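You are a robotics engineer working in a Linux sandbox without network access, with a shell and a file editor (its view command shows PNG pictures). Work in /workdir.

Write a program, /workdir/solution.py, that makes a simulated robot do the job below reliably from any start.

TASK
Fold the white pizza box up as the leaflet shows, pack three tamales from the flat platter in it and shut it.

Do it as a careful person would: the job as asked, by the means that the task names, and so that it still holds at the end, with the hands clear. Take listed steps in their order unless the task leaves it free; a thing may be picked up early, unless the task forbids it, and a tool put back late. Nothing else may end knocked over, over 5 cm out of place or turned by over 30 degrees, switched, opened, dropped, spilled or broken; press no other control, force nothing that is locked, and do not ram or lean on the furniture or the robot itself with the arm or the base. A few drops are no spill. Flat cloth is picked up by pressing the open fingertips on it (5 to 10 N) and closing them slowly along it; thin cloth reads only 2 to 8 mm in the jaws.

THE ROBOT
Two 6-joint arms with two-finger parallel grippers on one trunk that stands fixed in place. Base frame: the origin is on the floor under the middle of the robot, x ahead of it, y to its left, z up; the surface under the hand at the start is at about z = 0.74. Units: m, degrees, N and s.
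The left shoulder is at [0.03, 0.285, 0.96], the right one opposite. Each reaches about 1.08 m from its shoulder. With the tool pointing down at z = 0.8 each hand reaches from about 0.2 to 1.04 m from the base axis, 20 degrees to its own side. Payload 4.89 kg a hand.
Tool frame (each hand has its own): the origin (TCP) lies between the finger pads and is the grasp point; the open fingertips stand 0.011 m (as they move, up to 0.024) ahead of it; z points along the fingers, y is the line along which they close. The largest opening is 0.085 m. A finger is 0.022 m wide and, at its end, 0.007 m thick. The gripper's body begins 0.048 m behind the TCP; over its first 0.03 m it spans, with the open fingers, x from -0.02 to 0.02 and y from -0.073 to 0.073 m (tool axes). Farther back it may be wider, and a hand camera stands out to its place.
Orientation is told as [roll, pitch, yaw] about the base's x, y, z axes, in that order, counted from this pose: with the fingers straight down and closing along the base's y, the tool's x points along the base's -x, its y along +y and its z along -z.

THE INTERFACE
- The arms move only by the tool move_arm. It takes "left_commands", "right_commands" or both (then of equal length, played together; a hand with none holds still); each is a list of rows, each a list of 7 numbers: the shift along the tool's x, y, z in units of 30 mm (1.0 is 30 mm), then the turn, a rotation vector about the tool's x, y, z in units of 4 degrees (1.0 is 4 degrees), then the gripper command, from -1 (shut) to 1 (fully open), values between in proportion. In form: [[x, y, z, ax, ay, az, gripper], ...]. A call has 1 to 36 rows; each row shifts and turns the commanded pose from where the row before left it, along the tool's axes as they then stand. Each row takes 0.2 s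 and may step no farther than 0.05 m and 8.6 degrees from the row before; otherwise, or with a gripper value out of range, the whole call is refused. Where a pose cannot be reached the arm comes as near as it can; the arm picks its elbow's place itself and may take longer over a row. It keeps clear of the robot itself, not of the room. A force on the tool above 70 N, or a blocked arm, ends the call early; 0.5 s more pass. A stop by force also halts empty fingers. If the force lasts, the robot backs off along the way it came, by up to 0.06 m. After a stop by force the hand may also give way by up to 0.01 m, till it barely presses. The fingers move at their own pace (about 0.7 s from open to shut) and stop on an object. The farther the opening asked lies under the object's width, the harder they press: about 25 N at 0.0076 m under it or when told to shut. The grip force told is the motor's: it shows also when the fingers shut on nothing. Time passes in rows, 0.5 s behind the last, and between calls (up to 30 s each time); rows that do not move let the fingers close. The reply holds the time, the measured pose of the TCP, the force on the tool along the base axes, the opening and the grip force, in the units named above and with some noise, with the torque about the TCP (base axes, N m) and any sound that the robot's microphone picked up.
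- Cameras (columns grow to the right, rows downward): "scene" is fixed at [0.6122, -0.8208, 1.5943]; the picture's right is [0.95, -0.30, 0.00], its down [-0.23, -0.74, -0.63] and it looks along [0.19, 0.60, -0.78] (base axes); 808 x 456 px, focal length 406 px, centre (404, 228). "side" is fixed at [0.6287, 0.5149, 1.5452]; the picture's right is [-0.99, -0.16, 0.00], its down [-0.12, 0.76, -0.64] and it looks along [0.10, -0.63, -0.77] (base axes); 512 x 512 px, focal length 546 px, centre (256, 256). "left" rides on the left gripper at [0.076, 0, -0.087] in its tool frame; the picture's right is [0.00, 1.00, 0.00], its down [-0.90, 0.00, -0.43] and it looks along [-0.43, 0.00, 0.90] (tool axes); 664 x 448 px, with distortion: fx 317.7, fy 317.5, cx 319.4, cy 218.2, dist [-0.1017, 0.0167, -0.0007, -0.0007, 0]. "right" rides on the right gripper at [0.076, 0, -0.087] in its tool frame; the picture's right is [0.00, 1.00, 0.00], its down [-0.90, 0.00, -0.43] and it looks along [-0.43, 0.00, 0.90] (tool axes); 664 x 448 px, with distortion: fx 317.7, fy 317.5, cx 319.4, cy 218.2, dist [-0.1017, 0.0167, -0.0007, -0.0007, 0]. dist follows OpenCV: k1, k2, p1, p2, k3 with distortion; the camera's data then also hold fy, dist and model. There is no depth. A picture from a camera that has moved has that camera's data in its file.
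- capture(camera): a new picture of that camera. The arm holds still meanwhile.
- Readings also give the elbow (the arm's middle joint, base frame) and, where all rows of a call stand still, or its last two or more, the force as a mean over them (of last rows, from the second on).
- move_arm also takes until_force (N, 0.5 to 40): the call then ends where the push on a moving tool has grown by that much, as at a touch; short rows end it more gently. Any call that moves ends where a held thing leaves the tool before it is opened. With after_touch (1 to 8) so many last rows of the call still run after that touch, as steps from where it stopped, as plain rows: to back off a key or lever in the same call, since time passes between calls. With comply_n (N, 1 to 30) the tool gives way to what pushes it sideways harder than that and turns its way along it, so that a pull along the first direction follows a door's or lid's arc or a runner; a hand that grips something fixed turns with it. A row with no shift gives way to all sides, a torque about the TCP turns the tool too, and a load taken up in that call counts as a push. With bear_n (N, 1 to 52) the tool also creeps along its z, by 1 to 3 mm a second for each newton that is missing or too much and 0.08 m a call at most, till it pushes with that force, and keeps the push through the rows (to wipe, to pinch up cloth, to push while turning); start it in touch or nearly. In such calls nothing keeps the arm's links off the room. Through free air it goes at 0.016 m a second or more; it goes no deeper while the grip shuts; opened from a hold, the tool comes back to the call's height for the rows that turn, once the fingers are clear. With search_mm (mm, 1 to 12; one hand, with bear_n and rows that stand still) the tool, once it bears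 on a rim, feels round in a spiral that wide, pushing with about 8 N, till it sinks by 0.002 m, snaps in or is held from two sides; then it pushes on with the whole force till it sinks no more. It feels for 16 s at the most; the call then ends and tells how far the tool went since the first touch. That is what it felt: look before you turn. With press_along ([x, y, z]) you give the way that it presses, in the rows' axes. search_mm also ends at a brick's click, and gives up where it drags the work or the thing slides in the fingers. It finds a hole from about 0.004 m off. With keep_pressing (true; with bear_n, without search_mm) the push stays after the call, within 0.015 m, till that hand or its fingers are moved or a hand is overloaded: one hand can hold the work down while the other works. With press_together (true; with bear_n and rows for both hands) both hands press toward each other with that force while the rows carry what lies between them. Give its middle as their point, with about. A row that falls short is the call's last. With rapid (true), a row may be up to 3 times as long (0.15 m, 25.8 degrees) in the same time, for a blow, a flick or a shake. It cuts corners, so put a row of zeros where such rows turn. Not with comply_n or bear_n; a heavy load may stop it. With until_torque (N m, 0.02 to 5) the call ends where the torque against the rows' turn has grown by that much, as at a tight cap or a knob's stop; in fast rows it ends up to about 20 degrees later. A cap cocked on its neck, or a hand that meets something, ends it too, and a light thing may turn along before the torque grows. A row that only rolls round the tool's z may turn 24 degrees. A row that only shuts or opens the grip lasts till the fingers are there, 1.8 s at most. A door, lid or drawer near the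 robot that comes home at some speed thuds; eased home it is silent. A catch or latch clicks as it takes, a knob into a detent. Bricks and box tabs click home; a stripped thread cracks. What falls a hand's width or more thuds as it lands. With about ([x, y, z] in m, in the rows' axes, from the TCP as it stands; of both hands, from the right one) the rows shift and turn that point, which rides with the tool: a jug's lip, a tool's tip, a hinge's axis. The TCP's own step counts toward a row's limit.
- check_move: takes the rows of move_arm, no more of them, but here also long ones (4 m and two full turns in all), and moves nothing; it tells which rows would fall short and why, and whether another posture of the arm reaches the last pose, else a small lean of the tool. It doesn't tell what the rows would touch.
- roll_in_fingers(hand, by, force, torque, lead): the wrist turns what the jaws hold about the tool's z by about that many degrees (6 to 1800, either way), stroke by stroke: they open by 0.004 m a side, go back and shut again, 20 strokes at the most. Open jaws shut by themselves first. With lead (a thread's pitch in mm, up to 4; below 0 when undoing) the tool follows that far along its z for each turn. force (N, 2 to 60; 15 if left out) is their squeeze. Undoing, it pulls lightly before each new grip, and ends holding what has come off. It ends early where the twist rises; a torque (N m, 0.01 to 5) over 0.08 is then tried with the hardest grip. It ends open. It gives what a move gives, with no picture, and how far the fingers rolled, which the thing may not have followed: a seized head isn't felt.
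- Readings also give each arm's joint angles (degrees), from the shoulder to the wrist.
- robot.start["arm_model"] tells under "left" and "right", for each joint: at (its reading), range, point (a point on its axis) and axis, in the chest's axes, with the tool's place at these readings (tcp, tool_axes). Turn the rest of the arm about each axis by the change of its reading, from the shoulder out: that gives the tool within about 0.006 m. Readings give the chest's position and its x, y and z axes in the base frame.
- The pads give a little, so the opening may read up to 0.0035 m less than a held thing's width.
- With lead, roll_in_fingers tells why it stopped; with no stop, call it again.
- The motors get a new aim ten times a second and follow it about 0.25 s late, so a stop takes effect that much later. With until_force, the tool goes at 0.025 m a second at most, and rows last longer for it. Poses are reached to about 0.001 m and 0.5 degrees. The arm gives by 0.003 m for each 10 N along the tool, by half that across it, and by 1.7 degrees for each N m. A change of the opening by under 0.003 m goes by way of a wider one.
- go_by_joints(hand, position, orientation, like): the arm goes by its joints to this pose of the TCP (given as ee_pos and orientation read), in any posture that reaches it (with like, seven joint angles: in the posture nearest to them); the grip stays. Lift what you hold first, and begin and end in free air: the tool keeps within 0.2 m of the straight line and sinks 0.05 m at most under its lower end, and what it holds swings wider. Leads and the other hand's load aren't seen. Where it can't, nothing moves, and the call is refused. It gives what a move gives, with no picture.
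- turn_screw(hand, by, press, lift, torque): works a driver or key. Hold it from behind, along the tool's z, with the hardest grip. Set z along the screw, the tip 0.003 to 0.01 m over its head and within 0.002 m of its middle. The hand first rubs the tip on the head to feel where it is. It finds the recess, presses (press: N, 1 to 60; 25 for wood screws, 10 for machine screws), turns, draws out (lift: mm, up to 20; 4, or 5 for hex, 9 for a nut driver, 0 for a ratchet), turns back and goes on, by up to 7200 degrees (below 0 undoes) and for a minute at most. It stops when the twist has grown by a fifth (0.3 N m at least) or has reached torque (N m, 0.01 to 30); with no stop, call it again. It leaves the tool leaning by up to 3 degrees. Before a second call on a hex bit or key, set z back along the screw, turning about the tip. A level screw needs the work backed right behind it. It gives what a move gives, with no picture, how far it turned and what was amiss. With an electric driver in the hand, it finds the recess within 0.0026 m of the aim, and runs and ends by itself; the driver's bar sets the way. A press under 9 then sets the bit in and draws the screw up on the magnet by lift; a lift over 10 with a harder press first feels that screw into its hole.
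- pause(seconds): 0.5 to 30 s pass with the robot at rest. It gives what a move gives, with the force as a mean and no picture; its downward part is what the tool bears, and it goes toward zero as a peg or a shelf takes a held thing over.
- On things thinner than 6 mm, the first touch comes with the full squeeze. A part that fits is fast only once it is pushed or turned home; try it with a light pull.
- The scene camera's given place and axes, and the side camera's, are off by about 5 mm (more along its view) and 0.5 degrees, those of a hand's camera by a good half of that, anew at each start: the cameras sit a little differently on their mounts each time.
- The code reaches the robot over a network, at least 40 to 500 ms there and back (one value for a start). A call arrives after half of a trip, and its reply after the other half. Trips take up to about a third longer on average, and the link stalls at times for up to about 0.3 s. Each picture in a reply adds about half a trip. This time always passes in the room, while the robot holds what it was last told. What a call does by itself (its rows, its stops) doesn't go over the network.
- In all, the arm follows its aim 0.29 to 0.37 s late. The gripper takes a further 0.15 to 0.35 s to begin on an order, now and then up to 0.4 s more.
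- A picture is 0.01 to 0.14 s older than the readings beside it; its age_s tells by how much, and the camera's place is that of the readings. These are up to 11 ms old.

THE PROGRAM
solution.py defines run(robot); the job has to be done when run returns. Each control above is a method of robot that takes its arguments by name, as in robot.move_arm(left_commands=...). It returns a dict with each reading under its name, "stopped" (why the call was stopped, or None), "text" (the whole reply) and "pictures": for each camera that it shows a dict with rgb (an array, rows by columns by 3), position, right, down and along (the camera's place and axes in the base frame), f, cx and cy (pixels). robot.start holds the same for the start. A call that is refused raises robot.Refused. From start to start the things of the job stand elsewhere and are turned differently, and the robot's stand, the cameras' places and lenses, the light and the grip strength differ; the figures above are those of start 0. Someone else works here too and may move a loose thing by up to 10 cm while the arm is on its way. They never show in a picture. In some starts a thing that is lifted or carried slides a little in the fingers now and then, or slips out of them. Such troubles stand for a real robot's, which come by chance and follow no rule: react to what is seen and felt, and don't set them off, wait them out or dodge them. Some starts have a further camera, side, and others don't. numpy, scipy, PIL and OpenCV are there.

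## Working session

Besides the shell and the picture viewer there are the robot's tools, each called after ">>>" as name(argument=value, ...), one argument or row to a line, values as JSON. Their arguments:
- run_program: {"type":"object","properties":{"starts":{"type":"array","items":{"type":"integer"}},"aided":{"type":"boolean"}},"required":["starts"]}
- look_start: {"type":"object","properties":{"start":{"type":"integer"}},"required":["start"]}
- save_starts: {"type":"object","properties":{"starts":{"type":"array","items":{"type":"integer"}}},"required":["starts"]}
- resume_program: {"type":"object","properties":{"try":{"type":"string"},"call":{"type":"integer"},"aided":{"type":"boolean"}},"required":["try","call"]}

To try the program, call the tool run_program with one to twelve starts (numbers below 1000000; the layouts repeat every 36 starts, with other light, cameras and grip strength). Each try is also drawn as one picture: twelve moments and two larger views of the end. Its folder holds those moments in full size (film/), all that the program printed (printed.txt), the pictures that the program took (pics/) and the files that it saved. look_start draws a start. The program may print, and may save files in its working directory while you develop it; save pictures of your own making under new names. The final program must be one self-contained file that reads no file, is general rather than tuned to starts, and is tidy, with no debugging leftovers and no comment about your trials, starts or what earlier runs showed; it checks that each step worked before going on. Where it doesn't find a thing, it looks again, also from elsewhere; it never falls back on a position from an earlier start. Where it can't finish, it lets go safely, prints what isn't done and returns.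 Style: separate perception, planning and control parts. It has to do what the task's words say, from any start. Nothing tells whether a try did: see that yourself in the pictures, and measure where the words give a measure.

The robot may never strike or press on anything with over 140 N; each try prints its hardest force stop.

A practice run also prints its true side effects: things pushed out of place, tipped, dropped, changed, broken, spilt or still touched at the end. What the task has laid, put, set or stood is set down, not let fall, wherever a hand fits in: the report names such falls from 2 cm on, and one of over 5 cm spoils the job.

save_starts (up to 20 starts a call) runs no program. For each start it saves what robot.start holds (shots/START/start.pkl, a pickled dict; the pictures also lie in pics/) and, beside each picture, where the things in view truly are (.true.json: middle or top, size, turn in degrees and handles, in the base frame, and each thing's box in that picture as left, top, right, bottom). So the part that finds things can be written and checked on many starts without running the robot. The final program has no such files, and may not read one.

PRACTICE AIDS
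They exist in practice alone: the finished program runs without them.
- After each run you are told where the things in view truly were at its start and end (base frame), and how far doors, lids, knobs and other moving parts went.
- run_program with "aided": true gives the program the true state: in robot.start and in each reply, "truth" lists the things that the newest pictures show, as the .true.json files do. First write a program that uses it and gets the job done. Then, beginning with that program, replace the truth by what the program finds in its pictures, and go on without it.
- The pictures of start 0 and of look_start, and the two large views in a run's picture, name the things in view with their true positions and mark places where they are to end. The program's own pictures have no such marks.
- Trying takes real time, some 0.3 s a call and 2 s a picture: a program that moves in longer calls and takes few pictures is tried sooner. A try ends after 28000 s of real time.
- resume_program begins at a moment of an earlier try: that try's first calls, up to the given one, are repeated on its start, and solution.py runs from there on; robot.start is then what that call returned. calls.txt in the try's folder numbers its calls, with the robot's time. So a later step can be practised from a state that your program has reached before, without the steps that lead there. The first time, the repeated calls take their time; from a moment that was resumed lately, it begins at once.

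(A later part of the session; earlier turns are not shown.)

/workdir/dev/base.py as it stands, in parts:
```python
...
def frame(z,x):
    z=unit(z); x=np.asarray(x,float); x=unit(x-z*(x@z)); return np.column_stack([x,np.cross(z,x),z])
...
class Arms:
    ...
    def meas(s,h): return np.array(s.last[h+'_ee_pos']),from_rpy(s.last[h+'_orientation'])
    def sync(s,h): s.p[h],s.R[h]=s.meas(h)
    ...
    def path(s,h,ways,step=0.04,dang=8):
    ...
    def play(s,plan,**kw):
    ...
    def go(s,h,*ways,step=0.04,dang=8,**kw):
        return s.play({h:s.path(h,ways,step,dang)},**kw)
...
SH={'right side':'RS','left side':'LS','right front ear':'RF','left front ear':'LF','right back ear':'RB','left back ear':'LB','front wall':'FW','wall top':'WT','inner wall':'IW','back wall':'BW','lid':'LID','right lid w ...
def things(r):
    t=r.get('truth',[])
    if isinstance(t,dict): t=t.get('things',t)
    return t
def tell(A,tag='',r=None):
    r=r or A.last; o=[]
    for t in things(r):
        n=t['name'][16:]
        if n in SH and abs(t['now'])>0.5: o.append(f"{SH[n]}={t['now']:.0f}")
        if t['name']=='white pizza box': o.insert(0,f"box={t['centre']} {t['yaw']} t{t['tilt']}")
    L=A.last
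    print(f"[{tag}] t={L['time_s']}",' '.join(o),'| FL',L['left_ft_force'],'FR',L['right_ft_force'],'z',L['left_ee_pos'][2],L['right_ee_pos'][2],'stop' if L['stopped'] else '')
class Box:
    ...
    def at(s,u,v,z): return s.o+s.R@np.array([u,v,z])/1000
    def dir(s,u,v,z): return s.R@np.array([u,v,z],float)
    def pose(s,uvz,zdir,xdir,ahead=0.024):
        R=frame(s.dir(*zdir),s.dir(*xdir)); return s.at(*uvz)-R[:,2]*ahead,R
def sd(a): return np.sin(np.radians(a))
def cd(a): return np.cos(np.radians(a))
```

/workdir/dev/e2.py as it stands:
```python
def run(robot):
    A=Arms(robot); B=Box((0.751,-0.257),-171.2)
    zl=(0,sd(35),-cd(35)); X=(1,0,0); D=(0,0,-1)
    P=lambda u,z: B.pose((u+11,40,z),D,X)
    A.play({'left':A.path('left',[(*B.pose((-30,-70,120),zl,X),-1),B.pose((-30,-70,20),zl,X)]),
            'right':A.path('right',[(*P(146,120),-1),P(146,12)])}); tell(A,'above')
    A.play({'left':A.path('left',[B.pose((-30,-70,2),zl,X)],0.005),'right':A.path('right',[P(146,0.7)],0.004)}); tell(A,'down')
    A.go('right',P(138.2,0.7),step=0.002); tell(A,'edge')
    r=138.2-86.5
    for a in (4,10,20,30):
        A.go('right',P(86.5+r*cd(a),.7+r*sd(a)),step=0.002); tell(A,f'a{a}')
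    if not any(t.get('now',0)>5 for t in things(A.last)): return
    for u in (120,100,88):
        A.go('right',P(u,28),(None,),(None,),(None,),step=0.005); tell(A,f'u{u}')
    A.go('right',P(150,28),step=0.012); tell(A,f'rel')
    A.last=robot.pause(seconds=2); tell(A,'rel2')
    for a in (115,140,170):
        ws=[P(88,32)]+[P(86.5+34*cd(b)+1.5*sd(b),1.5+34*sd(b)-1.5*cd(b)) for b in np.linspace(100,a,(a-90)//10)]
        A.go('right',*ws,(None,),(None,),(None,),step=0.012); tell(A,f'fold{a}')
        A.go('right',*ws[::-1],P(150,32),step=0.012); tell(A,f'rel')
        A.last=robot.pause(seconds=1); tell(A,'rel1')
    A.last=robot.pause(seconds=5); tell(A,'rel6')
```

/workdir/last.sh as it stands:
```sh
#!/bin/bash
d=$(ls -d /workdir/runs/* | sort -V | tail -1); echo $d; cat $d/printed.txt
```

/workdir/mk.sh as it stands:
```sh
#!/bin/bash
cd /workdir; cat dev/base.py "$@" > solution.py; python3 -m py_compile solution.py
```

>>> run_program(
  starts=[0],
  aided=true,
)

```text
start 0: the program ran to its end; ended at 13 s after 7 calls; force stops 0; side effects: tamale box is still touched; picture: runs/005_start0/film.png
truly, at the start (base frame, m): white pizza box middle [0.751, -0.257, 0.741], turned -171.0 degrees; tamale middle [0.725, 0.111, 0.759], turned 137.0 degrees; white pizza box inside top [0.751, -0.258, 0.743], turned -171.0 degrees; tamale middle [0.835, 0.214, 0.759], turned 136.0 degrees; tamale middle [0.78, 0.162, 0.759], turned 131.0 degrees; white pizza box right side middle [0.639, -0.274, 0.741], turned to 0.0 degrees (shut 90.0, open 0.0); white pizza box right back ear middle [0.657, -0.39, 0.741], turned to 0.0 degrees (shut 90.0, open 0.0); white pizza box right front ear middle [0.621, -0.158, 0.741], turned to -0.0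 degrees (shut 90.0, open 0.0); flat platter middle [0.78, 0.162, 0.744], turned 133.0 degrees; white pizza box back wall middle [0.769, -0.373, 0.741], turned to -0.0 degrees (shut 90.0, open 0.0); white pizza box front wall middle [0.733, -0.14, 0.741], turned to -0.0 degrees (shut 90.0, open 0.0); white pizza box right lid wing middle [0.685, -0.504, 0.741], turned to 0.0 degrees (shut 90.0, open 0.0); white pizza box wall top middle [0.728, -0.11, 0.741], turned to -0.0 degrees (shut 90.0, open 0.0); white pizza box inner wall middle [0.724, -0.081, 0.741], turned to -0.0 degrees (shut 90.0, open 0.0); white pizza box lid middle [0.786, -0.485, 0.741], turned to 0.0 degrees (shut 90.0, open 0.0); white pizza box left side middle [0.863, -0.239, 0.741], turned to 0.0 degrees (shut 90.0, open 0.0)
truly, at the end (base frame, m): white pizza box middle [0.752, -0.257, 0.742], turned -171.0 degrees; tamale middle [0.725, 0.111, 0.759], turned 137.0 degrees; white pizza box inside top [0.752, -0.258, 0.743], turned -171.0 degrees; tamale middle [0.835, 0.214, 0.759], turned 136.0 degrees; tamale middle [0.78, 0.162, 0.759], turned 131.0 degrees; white pizza box front wall middle [0.733, -0.14, 0.742], turned to 0.0 degrees (shut 90.0, open 0.0); white pizza box right side middle [0.64, -0.274, 0.742], turned to 1.3 degrees (shut 90.0, open 0.0); white pizza box wall top middle [0.728, -0.11, 0.742], turned to -0.0 degrees (shut 90.0, open 0.0); white pizza box left front ear middle [0.845, -0.123, 0.742], turned to 0.0 degrees (shut 90.0, open 0.0); white pizza box right back ear middle [0.659, -0.391, 0.742], turned to 0.0 degrees (shut 90.0, open 0.0); white pizza box inner wall middle [0.724, -0.081, 0.742], turned to -0.0 degrees (shut 90.0, open 0.0); white pizza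 box left side middle [0.864, -0.239, 0.742], turned to 0.0 degrees (shut 90.0, open 0.0); white pizza box right front ear middle [0.622, -0.158, 0.742], turned to 0.0 degrees (shut 90.0, open 0.0); white pizza box back wall middle [0.771, -0.373, 0.742], turned to -0.0 degrees (shut 90.0, open 0.0); white pizza box right lid wing middle [0.688, -0.505, 0.742], turned to -0.0 degrees (shut 90.0, open 0.0); white pizza box left back ear middle [0.882, -0.355, 0.742], turned to -0.0 degrees (shut 90.0, open 0.0)
truly, parts that move: white pizza box right side turns from 90 (shut) to 0 (open) degrees: 0 at the start, 0 to 1.4 on the way, 1.3 at the end; white pizza box right back ear turns from 90 (shut) to 0 (open) degrees: 0 at the start, 0 to 0 on the way, 0 at the end; white pizza box right front ear turns from 90 (shut) to 0 (open) degrees: -0 at the start, -0 to -0 on the way, 0 at the end; white pizza box back wall turns from 90 (shut) to 0 (open) degrees: -0 at the start, -0 to -0 on the way, -0 at the end; white pizza box front wall turns from 90 (shut) to 0 (open) degrees: -0 at the start, -0 to -0 on the way, 0 at the end; white pizza box right lid wing turns from 90 (shut) to 0 (open) degrees: 0 at the start, 0 to 0 on the way, -0 at the end; white pizza box wall top turns from 90 (shut) to 0 (open) degrees: -0 at the start, -0 to -0 on the way, -0 at the end; white pizza box inner wall turns from 90 (shut) to 0 (open) degrees: -0 at the start, -0 to -0 on the way, -0 at the end
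[above] t=3.8 box=[0.751, -0.257, 0.741] -171.0 t0 | FL [0.0, -0.2, 0.6] FR [0.5, 1.3, -0.2] z 0.7819 0.7744 
[down] t=5.3 box=[0.751, -0.257, 0.741] -171.0 t0 | FL [0.6, -0.4, 3.4] FR [0.1, 0.6, -0.3] z 0.7645 0.7649 
[edge] t=6.8 box=[0.751, -0.257, 0.741] -171.0 t0 | FL [0.9, -0.4, 3.8] FR [-0.9, -0.8, -0.2] z 0.7645 0.7648 
[a4] t=7.9 box=[0.752, -0.257, 0.742] -171.0 t0 RS=1 | FL [1.6, 1.7, 4.2] FR [-1.9, -1.4, 0.1] z 0.7645 0.7681 
[a10] t=9.2 box=[0.752, -0.257, 0.742] -171.0 t0 RS=1 | FL [0.2, -0.1, 3.5] FR [0.1, 0.9, 0.3] z 0.7645 0.7731 
[a20] t=10.9 box=[0.752, -0.257, 0.742] -171.0 t0 RS=1 | FL [0.8, 0.6, 5.5] FR [0.3, 0.4, 0.0] z 0.7645 0.7821 
[a30] t=12.6 box=[0.752, -0.257, 0.742] -171.0 t0 RS=1 | FL [0.4, 0.4, 4.9] FR [0.5, 0.8, -0.8] z 0.7645 0.7904
```

```bash
cd /workdir; ./last.sh | head -12
```

```text
/workdir/runs/005_start0
[above] t=3.8 box=[0.751, -0.257, 0.741] -171.0 t0 | FL [0.0, -0.2, 0.6] FR [0.5, 1.3, -0.2] z 0.7819 0.7744 
[down] t=5.3 box=[0.751, -0.257, 0.741] -171.0 t0 | FL [0.6, -0.4, 3.4] FR [0.1, 0.6, -0.3] z 0.7645 0.7649 
[edge] t=6.8 box=[0.751, -0.257, 0.741] -171.0 t0 | FL [0.9, -0.4, 3.8] FR [-0.9, -0.8, -0.2] z 0.7645 0.7648 
[a4] t=7.9 box=[0.752, -0.257, 0.742] -171.0 t0 RS=1 | FL [1.6, 1.7, 4.2] FR [-1.9, -1.4, 0.1] z 0.7645 0.7681 
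[a10] t=9.2 box=[0.752, -0.257, 0.742] -171.0 t0 RS=1 | FL [0.2, -0.1, 3.5] FR [0.1, 0.9, 0.3] z 0.7645 0.7731 
[a20] t=10.9 box=[0.752, -0.257, 0.742] -171.0 t0 RS=1 | FL [0.8, 0.6, 5.5] FR [0.3, 0.4, 0.0] z 0.7645 0.7821 
[a30] t=12.6 box=[0.752, -0.257, 0.742] -171.0 t0 RS=1 | FL [0.4, 0.4, 4.9] FR [0.5, 0.8, -0.8] z 0.7645 0.7904 
```

```bash
cd /workdir; python3 - <<'E'
s=open('dev/e2.py').read()
a=s.index("    A.play({'left'"); b=s.index("    r=138.2")
s=s[:a]+'''    zl=(0,sd(25),-cd(25)); H=lambda z:B.pose((-10,-50,z),zl,(0,-1,0),0.011)
    A.play({'left':A.path('left',[(*H(120),1),H(20)]),
            'right':A.path('right',[(*P(146,120),-1),P(146,12)])}); tell(A,'above')
    A.play({'left':A.path('left',[H(1.5)],0.005),'right':A.path('right',[P(146,0.7)],0.004)}); tell(A,'down')
    A.go('right',P(138.2,0.7),step=0.002); tell(A,'edge')
'''+s[b:]
s=s.replace("138.2","137.7")
open('dev/e2.py','w').write(s)
E
./mk.sh dev/e2.py
```

```text
(no output)
```

>>> run_program(
  starts=[0],
  aided=true,
)

```text
start 0: the program ran to its end; ended at 13 s after 7 calls; force stops 0; side effects: tamale box is still touched; picture: runs/006_start0/film.png
truly, at the start (base frame, m): white pizza box middle [0.751, -0.257, 0.741], turned -171.0 degrees; tamale middle [0.725, 0.111, 0.759], turned 137.0 degrees; white pizza box inside top [0.751, -0.258, 0.743], turned -171.0 degrees; tamale middle [0.835, 0.214, 0.759], turned 136.0 degrees; tamale middle [0.78, 0.162, 0.759], turned 131.0 degrees; white pizza box right side middle [0.639, -0.274, 0.741], turned to 0.0 degrees (shut 90.0, open 0.0); white pizza box right back ear middle [0.657, -0.39, 0.741], turned to 0.0 degrees (shut 90.0, open 0.0); white pizza box right front ear middle [0.621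, -0.158, 0.741], turned to -0.0 degrees (shut 90.0, open 0.0); flat platter middle [0.78, 0.162, 0.744], turned 133.0 degrees; white pizza box back wall middle [0.769, -0.373, 0.741], turned to -0.0 degrees (shut 90.0, open 0.0); white pizza box front wall middle [0.733, -0.14, 0.741], turned to -0.0 degrees (shut 90.0, open 0.0); white pizza box right lid wing middle [0.685, -0.504, 0.741], turned to 0.0 degrees (shut 90.0, open 0.0); white pizza box wall top middle [0.728, -0.11, 0.741], turned to -0.0 degrees (shut 90.0, open 0.0); white pizza box inner wall middle [0.724, -0.081, 0.741], turned to -0.0 degrees (shut 90.0, open 0.0); white pizza box lid middle [0.786, -0.485, 0.741], turned to 0.0 degrees (shut 90.0, open 0.0); white pizza box left side middle [0.863, -0.239, 0.741], turned to 0.0 degrees (shut 90.0, open 0.0)
truly, at the end (base frame, m): white pizza box middle [0.752, -0.257, 0.741], turned -171.0 degrees; tamale middle [0.725, 0.111, 0.759], turned 137.0 degrees; white pizza box inside top [0.753, -0.258, 0.743], turned -171.0 degrees; tamale middle [0.835, 0.214, 0.759], turned 136.0 degrees; tamale middle [0.78, 0.162, 0.759], turned 131.0 degrees; white pizza box front wall middle [0.734, -0.14, 0.741], turned to 0.0 degrees (shut 90.0, open 0.0); white pizza box right side middle [0.641, -0.275, 0.742], turned to 1.0 degrees (shut 90.0, open 0.0); white pizza box wall top middle [0.729, -0.11, 0.742], turned to -0.0 degrees (shut 90.0, open 0.0); white pizza box right back ear middle [0.659, -0.391, 0.742], turned to 0.0 degrees (shut 90.0, open 0.0); white pizza box left side middle [0.864, -0.239, 0.742], turned to 0.0 degrees (shut 90.0, open 0.0); white pizza box left front ear middle [0.846, -0.123, 0.742], turned to 0.0 degrees (shut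 90.0, open 0.0); white pizza box inner wall middle [0.724, -0.081, 0.742], turned to -0.0 degrees (shut 90.0, open 0.0); white pizza box right front ear middle [0.622, -0.158, 0.742], turned to 0.0 degrees (shut 90.0, open 0.0); white pizza box back wall middle [0.771, -0.373, 0.741], turned to 0.0 degrees (shut 90.0, open 0.0); white pizza box left back ear middle [0.883, -0.355, 0.742], turned to 0.0 degrees (shut 90.0, open 0.0); white pizza box right lid wing middle [0.688, -0.505, 0.741], turned to 0.0 degrees (shut 90.0, open 0.0)
truly, parts that move: white pizza box right side turns from 90 (shut) to 0 (open) degrees: 0 at the start, 0 to 1.6 on the way, 1 at the end; white pizza box right back ear turns from 90 (shut) to 0 (open) degrees: 0 at the start, 0 to 0 on the way, 0 at the end; white pizza box right front ear turns from 90 (shut) to 0 (open) degrees: -0 at the start, -0 to -0 on the way, 0 at the end; white pizza box back wall turns from 90 (shut) to 0 (open) degrees: -0 at the start, -0 to -0 on the way, 0 at the end; white pizza box front wall turns from 90 (shut) to 0 (open) degrees: -0 at the start, -0 to -0 on the way, 0 at the end; white pizza box right lid wing turns from 90 (shut) to 0 (open) degrees: 0 at the start, 0 to 0 on the way, 0 at the end; white pizza box wall top turns from 90 (shut) to 0 (open) degrees: -0 at the start, -0 to -0 on the way, -0 at the end; white pizza box inner wall turns from 90 (shut) to 0 (open) degrees: -0 at the start, -0 to -0 on the way, -0 at the end
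[above] t=3.8 box=[0.751, -0.257, 0.741] -171.0 t0 | FL [0.0, -0.1, 0.6] FR [0.1, 0.6, 1.3] z 0.7721 0.7746 
[down] t=5.3 box=[0.751, -0.257, 0.741] -171.0 t0 | FL [-2.2, 1.4, 7.8] FR [0.1, 0.6, -0.3] z 0.7571 0.7641 
[edge] t=7.0 box=[0.751, -0.257, 0.741] -171.0 t0 | FL [-0.5, 0.8, 7.8] FR [-1.9, -0.9, 0.5] z 0.7571 0.7638 
[a4] t=8.1 box=[0.752, -0.257, 0.741] -171.0 t0 RS=2 | FL [0.3, 1.5, 6.9] FR [-0.3, -0.7, -0.9] z 0.7572 0.7678 
[a10] t=9.4 box=[0.752, -0.257, 0.741] -171.0 t0 RS=1 | FL [-0.4, 0.9, 7.8] FR [-0.6, -0.3, -1.2] z 0.7571 0.7735 
[a20] t=11.1 box=[0.752, -0.257, 0.741] -171.0 t0 RS=1 | FL [0.4, 0.5, 6.7] FR [0.4, 0.4, -0.7] z 0.7571 0.7825 
[a30] t=12.8 box=[0.752, -0.257, 0.741] -171.0 t0 RS=1 | FL [0.2, 1.5, 7.2] FR [-0.5, 0.0, 0.3] z 0.7571 0.7899
```

```bash
cd /workdir; cat >> dev/base.py <<'E'
PIV={'right side':(86.5,0),'left side':(-86.5,0),'front wall':(0,-91.6),'back wall':(0,91.6)}
def truebox(r):
    T={t['name'][16:]:t for t in things(r) if t['name'].startswith('white pizza box')}
    a=[(0,0)];b=[T['']['centre'][:2]]
    for n,uv in PIV.items():
        if n in T: a.append(uv); b.append(T[n]['pivot'][:2])
    a=np.array(a)/1000; b=np.array(b)
    y0=np.radians(T['']['yaw'])
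    H=(a-a.mean(0)).T@(b-b.mean(0))+0.01*np.array([[np.cos(y0),np.sin(y0)],[0,0]])
    y=np.arctan2(H[0,1]-H[1,0],H[0,0]+H[1,1]); R=np.array([[np.cos(y),-np.sin(y)],[np.sin(y),np.cos(y)]])
    return Box(b.mean(0)-R@a.mean(0),np.degrees(y))
def ang(r,k):
    for t in things(r):
        if SH.get(t['name'][16:])==k: return t['now']
E
cat > dev/e2.py <<'E'
def run(robot):
    A=Arms(robot); B=Box((0.751,-0.257),-171.2)
    X=(1,0,0); D=(0,0,-1); S=[(None,)]*3
    P=lambda u,z: B.pose((u+11,20,z),D,X)
    zl=(0,sd(25),-cd(25)); H=lambda z:B.pose((-10,-50,z),zl,(0,-1,0),0.011)
    A.play({'left':A.path('left',[(*H(120),1),H(20)]),
            'right':A.path('right',[(*P(146,120),-1),P(146,12)])}); tell(A,'above')
    A.play({'left':A.path('left',[H(4.5)]+S,0.005),'right':A.path('right',[P(146,0.7)],0.004)}); tell(A,'down')
    for z in (1.5,-1.5,-4.5,-7.5):
        A.go('left',H(z),*S,step=0.002); tell(A,f'z{z} cmd {A.p["left"][2]:.4f}')
    for F in (3,6,10):
        B=truebox(A.last)
        A.go('right',P(146,10),P(146,0.5),P(140,0.5),step=0.005); tell(A,'near')
        A.go('right',*S,bear_n=F,press_along=[-1,0,0]); tell(A,f'bear{F}'); print(A.last['text'].split('chest axes')[1][60:])
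        A.sync('right'); p=A.p['right']
        A.go('right',(p+[0,0,0.012],),step=0.001,bear_n=F,press_along=[-1,0,0]); tell(A,'up')
        A.sync('right'); print((A.p['right']-B.o)@B.R*1000)
        if ang(A.last,'RS')>8: break
    else: return
    B=truebox(A.last)
    A.go('right',P(132,22),step=0.002); tell(A,'22')
    for u in (120,100,88):
        A.go('right',P(u,28),*S,step=0.005); tell(A,f'u{u}')
    A.go('right',P(150,28),step=0.012); tell(A,f'rel')
    A.last=robot.pause(seconds=2); tell(A,'rel2')
    for a in (115,140,170):
        ws=[P(88,32)]+[P(86.5+34*cd(b)+1.5*sd(b),1.5+34*sd(b)-1.5*cd(b)) for b in np.linspace(100,a,(a-90)//10)]
        A.go('right',*ws,*S,step=0.012); tell(A,f'fold{a}')
        A.go('right',*ws[::-1],P(150,32),step=0.012); tell(A,f'rel')
        A.last=robot.pause(seconds=1); tell(A,'rel1')
    A.last=robot.pause(seconds=5); tell(A,'rel6')
E
./mk.sh dev/e2.py
```

```text
(no output)
```

>>> run_program(
  starts=[0],
  aided=true,
)

```text
start 0: the program ran to its end; ended at 75 s after 31 calls; force stops 0; side effects: tamale box is still touched; picture: runs/007_start0/film.png
truly, at the start (base frame, m): white pizza box middle [0.751, -0.257, 0.741], turned -171.0 degrees; tamale middle [0.725, 0.111, 0.759], turned 137.0 degrees; white pizza box inside top [0.751, -0.258, 0.743], turned -171.0 degrees; tamale middle [0.835, 0.214, 0.759], turned 136.0 degrees; tamale middle [0.78, 0.162, 0.759], turned 131.0 degrees; white pizza box right side middle [0.639, -0.274, 0.741], turned to 0.0 degrees (shut 90.0, open 0.0); white pizza box right back ear middle [0.657, -0.39, 0.741], turned to 0.0 degrees (shut 90.0, open 0.0); white pizza box right front ear middle [0.621, -0.158, 0.741], turned to -0.0 degrees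 (shut 90.0, open 0.0); flat platter middle [0.78, 0.162, 0.744], turned 133.0 degrees; white pizza box back wall middle [0.769, -0.373, 0.741], turned to -0.0 degrees (shut 90.0, open 0.0); white pizza box front wall middle [0.733, -0.14, 0.741], turned to -0.0 degrees (shut 90.0, open 0.0); white pizza box right lid wing middle [0.685, -0.504, 0.741], turned to 0.0 degrees (shut 90.0, open 0.0); white pizza box wall top middle [0.728, -0.11, 0.741], turned to -0.0 degrees (shut 90.0, open 0.0); white pizza box inner wall middle [0.724, -0.081, 0.741], turned to -0.0 degrees (shut 90.0, open 0.0); white pizza box lid middle [0.786, -0.485, 0.741], turned to 0.0 degrees (shut 90.0, open 0.0); white pizza box left side middle [0.863, -0.239, 0.741], turned to 0.0 degrees (shut 90.0, open 0.0)
truly, at the end (base frame, m): white pizza box middle [0.756, -0.257, 0.741], turned -170.0 degrees; tamale middle [0.725, 0.111, 0.759], turned 137.0 degrees; white pizza box inside top [0.756, -0.258, 0.743], turned -170.0 degrees; tamale middle [0.835, 0.214, 0.759], turned 136.0 degrees; tamale middle [0.78, 0.162, 0.759], turned 131.0 degrees; white pizza box front wall middle [0.736, -0.14, 0.741], turned to 0.0 degrees (shut 90.0, open 0.0); white pizza box right side middle [0.644, -0.276, 0.741], turned to 0.0 degrees (shut 90.0, open 0.0); white pizza box wall top middle [0.731, -0.111, 0.742], turned to -0.0 degrees (shut 90.0, open 0.0); white pizza box left side middle [0.868, -0.238, 0.742], turned to 0.0 degrees (shut 90.0, open 0.0); white pizza box right back ear middle [0.664, -0.392, 0.742], turned to 0.0 degrees (shut 90.0, open 0.0); white pizza box left front ear middle [0.848, -0.122, 0.742], turned to 0.0 degrees (shut 90.0, open 0.0); white pizza box inner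 wall middle [0.726, -0.082, 0.742], turned to -0.0 degrees (shut 90.0, open 0.0); white pizza box right front ear middle [0.625, -0.16, 0.742], turned to 0.0 degrees (shut 90.0, open 0.0); white pizza box back wall middle [0.776, -0.373, 0.741], turned to 0.0 degrees (shut 90.0, open 0.0); white pizza box left back ear middle [0.887, -0.353, 0.742], turned to 0.0 degrees (shut 90.0, open 0.0); white pizza box right lid wing middle [0.694, -0.505, 0.742], turned to 0.0 degrees (shut 90.0, open 0.0)
truly, parts that move: white pizza box right side turns from 90 (shut) to 0 (open) degrees: 0 at the start, 0 to 9.7 on the way, 0 at the end; white pizza box right back ear turns from 90 (shut) to 0 (open) degrees: 0 at the start, 0 to 0 on the way, 0 at the end; white pizza box right front ear turns from 90 (shut) to 0 (open) degrees: -0 at the start, -0 to -0 on the way, 0 at the end; white pizza box back wall turns from 90 (shut) to 0 (open) degrees: -0 at the start, -0 to -0 on the way, 0 at the end; white pizza box front wall turns from 90 (shut) to 0 (open) degrees: -0 at the start, -0 to -0 on the way, 0 at the end; white pizza box right lid wing turns from 90 (shut) to 0 (open) degrees: 0 at the start, 0 to 0 on the way, 0 at the end; white pizza box wall top turns from 90 (shut) to 0 (open) degrees: -0 at the start, -0 to -0 on the way, -0 at the end; white pizza box inner wall turns from 90 (shut) to 0 (open) degrees: -0 at the start, -0 to -0 on the way, -0 at the end
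RS=1 | FL [-3.3, 2.4, 23.3] FR [-0.4, -0.8, 1.9] z 0.7565 0.764 
[bear6] t=22.9 box=[0.752, -0.257, 0.741] -171.0 t0 RS=1 | FL [-2.4, 3.2, 22.6] FR [-7.3, -0.9, 2.6] z 0.7565 0.764 
, 1.0]]
[up] t=26.0 box=[0.752, -0.257, 0.741] -171.0 t0 | FL [-2.0, 2.7, 23.1] FR [0.5, 0.3, -0.8] z 0.7565 0.7756 
[147.33518562  19.00850016  35.6       ]
[near] t=27.9 box=[0.752, -0.257, 0.741] -171.0 t0 | FL [-1.6, 3.0, 22.5] FR [0.0, 1.3, 0.1] z 0.7565 0.7644 
[bear10] t=29.1 box=[0.753, -0.257, 0.741] -171.0 t0 | FL [-1.1, 1.6, 23.0] FR [-8.4, -4.6, 1.0] z 0.7566 0.7641 
, 1.0]]
[up] t=32.3 box=[0.755, -0.257, 0.741] -170.0 t0 RS=10 | FL [0.6, -0.1, 21.7] FR [-9.1, -2.5, -1.1] z 0.7567 0.7743 
[145.54685938  20.61265935  34.3       ]
[22] t=34.4 box=[0.756, -0.257, 0.741] -170.0 t0 | FL [0.9, -0.8, 22.5] FR [0.2, -0.4, -0.2] z 0.7566 0.7874 
[u120] t=36.3 box=[0.756, -0.257, 0.741] -170.0 t0 | FL [1.8, -1.0, 22.2] FR [-0.2, 0.1, 0.1] z 0.7566 0.7945 
[u100] t=38.4 box=[0.756, -0.257, 0.741] -170.0 t0 | FL [2.1, -1.6, 22.6] FR [1.0, -1.1, 0.9] z 0.7566 0.794 
[u88] t=40.3 box=[0.756, -0.257, 0.741] -170.0 t0 | FL [1.0, -0.4, 21.5] FR [-0.3, 0.0, -0.2] z 0.7566 0.7946 
[rel] t=42.2 box=[0.756, -0.257, 0.741] -170.0 t0 | FL [0.9, 1.4, 22.8] FR [0.9, 0.3, 0.2] z 0.7566 0.793 
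[rel2] t=44.8 box=[0.756, -0.257, 0.741] -170.0 t0 | FL [1.3, 1.0, 21.7] FR [0.2, -0.2, 0.5] z 0.7566 0.7933 
[fold115] t=47.8 box=[0.756, -0.257, 0.741] -170.0 t0 | FL [1.1, 0.1, 22.3] FR [0.0, 0.9, -0.3] z 0.7566 0.8006 
[rel] t=50.3 box=[0.756, -0.257, 0.741] -170.0 t0 | FL [2.5, 1.0, 22.1] FR [-0.2, -0.4, -0.1] z 0.7566 0.7992 
[rel1] t=51.9 box=[0.756, -0.257, 0.741] -170.0 t0 | FL [1.8, 0.9, 22.9] FR [0.6, 0.7, 0.2] z 0.7565 0.7996 
[fold140] t=55.4 box=[0.756, -0.257, 0.741] -170.0 t0 | FL [0.7, 1.0, 22.4] FR [-0.1, -0.4, -0.3] z 0.7565 0.7913 
[rel] t=58.5 box=[0.756, -0.257, 0.741] -170.0 t0 | FL [1.3, 2.0, 22.5] FR [0.5, 0.4, 0.1] z 0.7565 0.7977 
[rel1] t=60.1 box=[0.756, -0.257, 0.741] -170.0 t0 | FL [1.4, 1.8, 23.6] FR [0.7, -0.5, -0.1] z 0.7565 0.798 
[fold170] t=64.2 box=[0.756, -0.257, 0.741] -170.0 t0 | FL [1.0, 1.0, 21.5] FR [0.9, -0.1, -0.2] z 0.7565 0.7764 
[rel] t=67.9 box=[0.756, -0.257, 0.741] -170.0 t0 | FL [1.4, 1.5, 21.8] FR [0.0, 0.7, -0.8] z 0.7565 0.7982 
[rel1] t=69.6 box=[0.756, -0.257, 0.741] -170.0 t0 | FL [0.1, 1.4, 23.2] FR [-0.4, -0.1, 0.4] z 0.7565 0.7985 
[rel6] t=75.2 box=[0.756, -0.257, 0.741] -170.0 t0 | FL [0.5, 0.8, 22.3] FR [-0.2, -0.6, 0.4] z 0.7565 0.7985
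```

```bash
cd /workdir; ./last.sh | head -20
```

```text
/workdir/runs/007_start0
[above] t=3.8 box=[0.751, -0.257, 0.741] -171.0 t0 | FL [-0.1, -0.3, 0.5] FR [0.1, 0.6, 1.3] z 0.772 0.7747 
[down] t=5.9 box=[0.751, -0.257, 0.741] -171.0 t0 | FL [-1.5, 0.6, 3.4] FR [0.5, 0.1, 0.6] z 0.7572 0.764 
[z1.5 cmd 0.7515] t=7.6 box=[0.751, -0.257, 0.741] -171.0 t0 | FL [-2.3, 1.4, 9.1] FR [-0.9, 1.1, 1.2] z 0.7571 0.7641 
[z-1.5 cmd 0.7485] t=9.5 box=[0.751, -0.257, 0.741] -171.0 t0 | FL [-2.5, 1.6, 13.9] FR [-0.4, -0.6, 0.5] z 0.7569 0.7642 
[z-4.5 cmd 0.7455] t=11.2 box=[0.751, -0.257, 0.741] -171.0 t0 | FL [-5.3, 3.3, 20.4] FR [-1.0, 0.2, 0.4] z 0.7568 0.7644 
[z-7.5 cmd 0.7425] t=12.9 box=[0.751, -0.257, 0.741] -171.0 t0 | FL [-5.8, 3.5, 24.2] FR [-0.7, -0.7, 0.4] z 0.7567 0.7644 
[near] t=14.9 box=[0.751, -0.257, 0.741] -171.0 t0 | FL [-5.6, 2.0, 23.6] FR [0.3, 0.7, -0.3] z 0.7567 0.7641 
[bear3] t=16.2 box=[0.751, -0.257, 0.741] -171.0 t0 | FL [-5.9, 3.5, 24.3] FR [-3.9, -1.3, 0.2] z 0.7567 0.7639 
, 1.0]]
[up] t=19.3 box=[0.752, -0.257, 0.741] -171.0 t0 RS=1 | FL [-2.3, 3.5, 23.4] FR [0.1, 0.0, -0.3] z 0.7565 0.7764 
[145.52676988  20.40120705  36.4       ]
[near] t=21.6 box=[0.752, -0.257, 0.741] -171.0 t0 RS=1 | FL [-3.3, 2.4, 23.3] FR [-0.4, -0.8, 1.9] z 0.7565 0.764 
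[bear6] t=22.9 box=[0.752, -0.257, 0.741] -171.0 t0 RS=1 | FL [-2.4, 3.2, 22.6] FR [-7.3, -0.9, 2.6] z 0.7565 0.764 
, 1.0]]
[up] t=26.0 box=[0.752, -0.257, 0.741] -171.0 t0 | FL [-2.0, 2.7, 23.1] FR [0.5, 0.3, -0.8] z 0.7565 0.7756 
[147.33518562  19.00850016  35.6       ]
[near] t=27.9 box=[0.752, -0.257, 0.741] -171.0 t0 | FL [-1.6, 3.0, 22.5] FR [0.0, 1.3, 0.1] z 0.7565 0.7644 
[bear10] t=29.1 box=[0.753, -0.257, 0.741] -171.0 t0 | FL [-1.1, 1.6, 23.0] FR [-8.4, -4.6, 1.0] z 0.7566 0.7641 
, 1.0]]
```

```bash
cd /workdir; cat > dev/e2.py <<'E'
def run(robot):
    A=Arms(robot); B=Box((0.751,-0.257),-171.2)
    X=(1,0,0); D=(0,0,-1); S=[(None,)]*3
    def P(u,z): return B.pose((u+11,20,z),D,X)
    def Q(u,z,t=4):
        R=frame(B.dir(-sd(t),0,-cd(t)),B.dir(0,1,0)); y=R[:,1]*np.sign(R[:,1]@B.U)
        return B.at(u,25,z)-y*0.0425-R[:,2]*0.011,R
    zl=(0,sd(25),-cd(25)); H=lambda z:B.pose((-10,-50,z),zl,(0,-1,0),0.011)
    A.play({'left':A.path('left',[(*H(120),1),H(20)]),
            'right':A.path('right',[(*Q(146,120),1),Q(146,12)])})
    A.play({'left':A.path('left',[H(4.5),H(-15)],0.005),'right':A.path('right',[Q(146,1.0)],0.004)}); tell(A,'down')
    def rep(tag):
        e=(A.meas('right')[0]-A.p['right'])@B.R*1000
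        print(tag,ang(A.last,'RS'),'F',np.round(np.array(A.last['right_ft_force'])@B.R,1),'err',np.round(e,1),'op',A.last['right_opening'],[t['centre'] for t in things(A.last) if t['name']=='white pizza box'])
    ok=False
    for f,d in ((Q,3),(P,3),(Q,6),(P,6)):
        B=truebox(A.last)
        A.go('right',(*f(148,30),1 if f is Q else -1),f(146,10),step=0.02); A.go('right',f(146,0.5),*S,step=0.005); rep(f.__name__+' near')
        r=53.2-d
        A.go('right',f(86.5+r,0.5),*S,step=0.003); rep('edge')
        for a in (3,8,15,25,35):
            A.go('right',f(86.5+r*cd(a),.5+r*sd(a)),step=0.002); rep(f'a{a}')
            if a>5 and ang(A.last,'RS')<3: break
        else: ok=True; break
    if not ok: return
    B=truebox(A.last)
    for u in (115,100,88):
        A.go('right',f(u,30),*S,step=0.005); rep(f'u{u}')
    A.go('right',f(150,28),step=0.012); rep('rel')
    A.last=robot.pause(seconds=2); rep('rel2')
    if f is Q: A.go('right',f(150,70),(*P(160,70),-1),P(160,25),step=0.03)
    for a in (115,140,170):
        ws=[P(88,32)]+[P(86.5+34*cd(b)+1.5*sd(b),1.5+34*sd(b)-1.5*cd(b)) for b in np.linspace(100,a,(a-90)//10)]
        A.go('right',*ws,*S,step=0.012); rep(f'fold{a}')
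        A.go('right',*ws[::-1],P(150,32),step=0.012); rep(f'rel')
    A.last=robot.pause(seconds=5); rep('rel6')
E
./mk.sh dev/e2.py
```

```text
(no output)
```

>>> run_program(
  starts=[0],
  aided=true,
)

```text
start 0: the program ran to its end; ended at 55 s after 29 calls; force stops 0; side effects: tamale box is still touched; picture: runs/008_start0/film.png
truly, at the start (base frame, m): white pizza box middle [0.751, -0.257, 0.741], turned -171.0 degrees; tamale middle [0.725, 0.111, 0.759], turned 137.0 degrees; white pizza box inside top [0.751, -0.258, 0.743], turned -171.0 degrees; tamale middle [0.835, 0.214, 0.759], turned 136.0 degrees; tamale middle [0.78, 0.162, 0.759], turned 131.0 degrees; white pizza box right side middle [0.639, -0.274, 0.741], turned to 0.0 degrees (shut 90.0, open 0.0); white pizza box right back ear middle [0.657, -0.39, 0.741], turned to 0.0 degrees (shut 90.0, open 0.0); white pizza box right front ear middle [0.621, -0.158, 0.741], turned to -0.0 degrees (shut 90.0, open 0.0); flat platter middle [0.78, 0.162, 0.744], turned 133.0 degrees; white pizza box back wall middle [0.769, -0.373, 0.741], turned to -0.0 degrees (shut 90.0, open 0.0); white pizza box front wall middle [0.733, -0.14, 0.741], turned to -0.0 degrees (shut 90.0, open 0.0); white pizza box right lid wing middle [0.685, -0.504, 0.741], turned to 0.0 degrees (shut 90.0, open 0.0); white pizza box wall top middle [0.728, -0.11, 0.741], turned to -0.0 degrees (shut 90.0, open 0.0); white pizza box inner wall middle [0.724, -0.081, 0.741], turned to -0.0 degrees (shut 90.0, open 0.0); white pizza box lid middle [0.786, -0.485, 0.741], turned to 0.0 degrees (shut 90.0, open 0.0); white pizza box left side middle [0.863, -0.239, 0.741], turned to 0.0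 degrees (shut 90.0, open 0.0)
truly, at the end (base frame, m): white pizza box middle [0.756, -0.256, 0.741], turned -170.0 degrees; tamale middle [0.725, 0.111, 0.759], turned 137.0 degrees; white pizza box inside top [0.756, -0.258, 0.743], turned -170.0 degrees; tamale middle [0.835, 0.214, 0.759], turned 136.0 degrees; tamale middle [0.78, 0.162, 0.759], turned 131.0 degrees; white pizza box right side middle [0.645, -0.276, 0.742], turned to 0.4 degrees (shut 90.0, open 0.0); white pizza box front wall middle [0.736, -0.14, 0.741], turned to 0.0 degrees (shut 90.0, open 0.0); white pizza box wall top middle [0.731, -0.11, 0.742], turned to -0.0 degrees (shut 90.0, open 0.0); white pizza box right back ear middle [0.665, -0.391, 0.742], turned to 0.0 degrees (shut 90.0, open 0.0); white pizza box left side middle [0.868, -0.237, 0.741], turned to 0.0 degrees (shut 90.0, open 0.0); white pizza box left front ear middle [0.847, -0.121, 0.742], turned to 0.0 degrees (shut 90.0, open 0.0); white pizza box inner wall middle [0.726, -0.081, 0.742], turned to -0.0 degrees (shut 90.0, open 0.0); white pizza box right front ear middle [0.625, -0.16, 0.742], turned to 0.0 degrees (shut 90.0, open 0.0); white pizza box back wall middle [0.776, -0.373, 0.741], turned to 0.0 degrees (shut 90.0, open 0.0); white pizza box left back ear middle [0.887, -0.353, 0.742], turned to 0.0 degrees (shut 90.0, open 0.0); white pizza box right lid wing middle [0.695, -0.505, 0.741], turned to 0.0 degrees (shut 90.0, open 0.0)
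truly, parts that move: white pizza box right side turns from 90 (shut) to 0 (open) degrees: 0 at the start, 0 to 11.5 on the way, 0.4 at the end; white pizza box right back ear turns from 90 (shut) to 0 (open) degrees: 0 at the start, 0 to 0 on the way, 0 at the end; white pizza box right front ear turns from 90 (shut) to 0 (open) degrees: -0 at the start, -0 to -0 on the way, 0 at the end; white pizza box back wall turns from 90 (shut) to 0 (open) degrees: -0 at the start, -0 to 0.1 on the way, 0 at the end; white pizza box front wall turns from 90 (shut) to 0 (open) degrees: -0 at the start, -0 to -0 on the way, 0 at the end; white pizza box right lid wing turns from 90 (shut) to 0 (open) degrees: 0 at the start, 0 to 0 on the way, 0 at the end; white pizza box wall top turns from 90 (shut) to 0 (open) degrees: -0 at the start, -0 to -0 on the way, -0 at the end; white pizza box inner wall turns from 90 (shut) to 0 (open) degrees: -0 at the start, -0 to -0 on the way, -0 at the end
[down] t=7.1 box=[0.751, -0.257, 0.741] -171.0 t0 | FL [-6.4, 2.9, 35.3] FR [-0.2, -0.3, 0.1] z 0.7563 0.7554 
Q near 0.0 F [ 0.5  0.3 -0.6] err [ 0.3 -1.   0.4] op 0.085 [[0.751, -0.257, 0.741]]
edge 0.0 F [6.6 1.4 2.3] err [ 1.9 -0.4 -0.7] op 0.085 [[0.751, -0.257, 0.741]]
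a3 1.9 F [ 2.6 -1.7 -1.5] err [ 1.9 -0.4 -1.5] op 0.085 [[0.751, -0.257, 0.741]]
a8 5.8 F [ 5.8 -1.4 -1.4] err [ 1.9 -0.4 -2.1] op 0.085 [[0.751, -0.257, 0.741]]
a15 0.3 F [ 0.4 -0.4  0.3] err [-0.1  0.3 -0.9] op 0.085 [[0.752, -0.257, 0.741]]
P near 0.3 F [-0.8 -0.5  0.9] err [-0.2  0.5 -0.6] op 0.0 [[0.752, -0.257, 0.741]]
edge 0.0 F [5.2 0.9 1.3] err [ 2.3 -0.  -0.6] op 0.0 [[0.752, -0.257, 0.741]]
a3 1.9 F [ 2.8 -1.6 -0.8] err [ 2.5  0.4 -1.2] op 0.0 [[0.752, -0.257, 0.741]]
a8 6.0 F [ 6.3  0.4 -1.9] err [ 2.3  0.3 -1.7] op 0.0 [[0.752, -0.257, 0.741]]
a15 9.7 F [ 5.8  0.7 -2.6] err [ 2.6  0.  -2. ] op 0.0 [[0.752, -0.257, 0.741]]
a25 0.0 F [ 0.  -1.  -0.7] err [-0.3 -0.8 -1.5] op 0.0 [[0.752, -0.257, 0.741]]
Q near 0.0 F [ 0.6 -0.4 -0.3] err [ 0.9  0.3 -0.4] op 0.0853 [[0.752, -0.257, 0.741]]
edge 0.0 F [10.9  1.4  1. ] err [ 4.   0.4 -0.7] op 0.0855 [[0.753, -0.257, 0.741]]
a3 1.2 F [12.7  5.  -0.7] err [ 2.6  0.8 -2.3] op 0.0855 [[0.754, -0.257, 0.741]]
a8 4.6 F [ 8.1  2.4 -1. ] err [ 3.   0.7 -2.9] op 0.0855 [[0.754, -0.257, 0.741]]
a15 11.5 F [10.   1.7 -2. ] err [ 3.   0.8 -2.6] op 0.0855 [[0.754, -0.257, 0.741]]
a25 0.0 F [-0.4  0.4 -0.4] err [ 0.5 -0.1  0. ] op 0.0853 [[0.754, -0.257, 0.741]]
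P near 0.0 F [-0.  -0.1  0.1] err [ 0.1 -0.4 -0.6] op 0.0001 [[0.754, -0.257, 0.741]]
edge -0.0 F [14.8  0.9  4.5] err [ 5.1  0.7 -0.2] op 0.0001 [[0.754, -0.257, 0.741]]
a3 0.9 F [13.   2.5  0.7] err [ 4.8  0.8 -1.7] op 0.0001 [[0.755, -0.257, 0.741]]
a8 4.6 F [13.1  2.5 -1.2] err [ 4.1  1.1 -2.3] op 0.0001 [[0.755, -0.256, 0.741]]
a15 10.1 F [12.3  3.1 -0.7] err [ 3.8  1.4 -2.6] op 0.0001 [[0.756, -0.256, 0.741]]
a25 0.4 F [-0.6 -0.  -0.3] err [ 0.3 -0.3 -0. ] op 0.0001 [[0.756, -0.256, 0.741]]
```

```bash
cd /workdir; ./last.sh | head -8
```

```text
/workdir/runs/008_start0
[down] t=7.1 box=[0.751, -0.257, 0.741] -171.0 t0 | FL [-6.4, 2.9, 35.3] FR [-0.2, -0.3, 0.1] z 0.7563 0.7554 
Q near 0.0 F [ 0.5  0.3 -0.6] err [ 0.3 -1.   0.4] op 0.085 [[0.751, -0.257, 0.741]]
edge 0.0 F [6.6 1.4 2.3] err [ 1.9 -0.4 -0.7] op 0.085 [[0.751, -0.257, 0.741]]
a3 1.9 F [ 2.6 -1.7 -1.5] err [ 1.9 -0.4 -1.5] op 0.085 [[0.751, -0.257, 0.741]]
a8 5.8 F [ 5.8 -1.4 -1.4] err [ 1.9 -0.4 -2.1] op 0.085 [[0.751, -0.257, 0.741]]
a15 0.3 F [ 0.4 -0.4  0.3] err [-0.1  0.3 -0.9] op 0.085 [[0.752, -0.257, 0.741]]
P near 0.3 F [-0.8 -0.5  0.9] err [-0.2  0.5 -0.6] op 0.0 [[0.752, -0.257, 0.741]]
```

```bash
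cd /workdir; cat > dev/e2.py <<'E'
def run(robot):
    A=Arms(robot); B=Box((0.751,-0.257),-171.2)
    X=(1,0,0); D=(0,0,-1); S=[(None,)]*3
    def P(u,z): return B.pose((u+11,20,z),D,X)
    zl=(0,sd(25),-cd(25)); H=lambda z,u=0:B.pose((-10+u,-40,z),zl,(0,-1,0),0.011)
    A.play({'left':A.path('left',[(*H(120),1),H(20)]),
            'right':A.path('right',[(*P(146,120),-1),P(146,12)])})
    A.play({'left':A.path('left',[H(4.5),H(-18)],0.008),'right':A.path('right',[P(143,0.3)],0.004)}); tell(A,'down')
    def rep(tag):
        e=(A.meas('right')[0]-B.o)@B.R*1000-[11,0,24]
        print(tag,ang(A.last,'RS'),'F',np.round(np.array(A.last['right_ft_force'])@B.R,1),'FL',np.round(np.array(A.last['left_ft_force'])@B.R,1),'at',np.round(e[[0,2]],1),[t['centre'][:2] for t in things(A.last) if t['name']=='white pizza box'])
    r=53.2-9
    A.play({'left':A.path('left',[H(-18,5)],0.002),'right':A.path('right',[P(86.5+r,0.3)],0.004)}); rep('edge')
    for a in (10,18,26,34,42):
        A.go('right',P(86.5+r*cd(a),.5+r*sd(a)),*S[:2],step=0.003); rep(f'a{a}')
        if ang(A.last,'RS')<3: return
    A.play({'left':A.path('left',[H(-18,0)],0.002),'right':A.path('right',[P(150,28)],0.008)}); rep('rel')
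    B=truebox(A.last)
    A.go('right',P(146,2),step=0.01); rep('rel')
    for a in (30,50,70,90):
        A.go('right',P(86.5+53.2*cd(a)+1.5,max(2,min(30,53*sd(a)-14))),*S[:2],step=0.006); rep(f'b{a}')
    for u in (95,105,150):
        A.go('right',P(u,28),*S[:2],step=0.012); rep('rel')
    A.last=robot.pause(seconds=2); rep('rel2')
    for a in (115,140,170):
        ws=[P(88,32)]+[P(86.5+34*cd(b)+1.5*sd(b),1.5+34*sd(b)-1.5*cd(b)) for b in np.linspace(100,a,(a-90)//10)]
        A.go('right',*ws,*S[:2],step=0.012); rep(f'fold{a}')
        A.go('right',*ws[::-1],P(140,32),step=0.02); rep(f'rel')
    A.last=robot.pause(seconds=5); rep('rel6')
E
./mk.sh dev/e2.py
```

```text
(no output)
```

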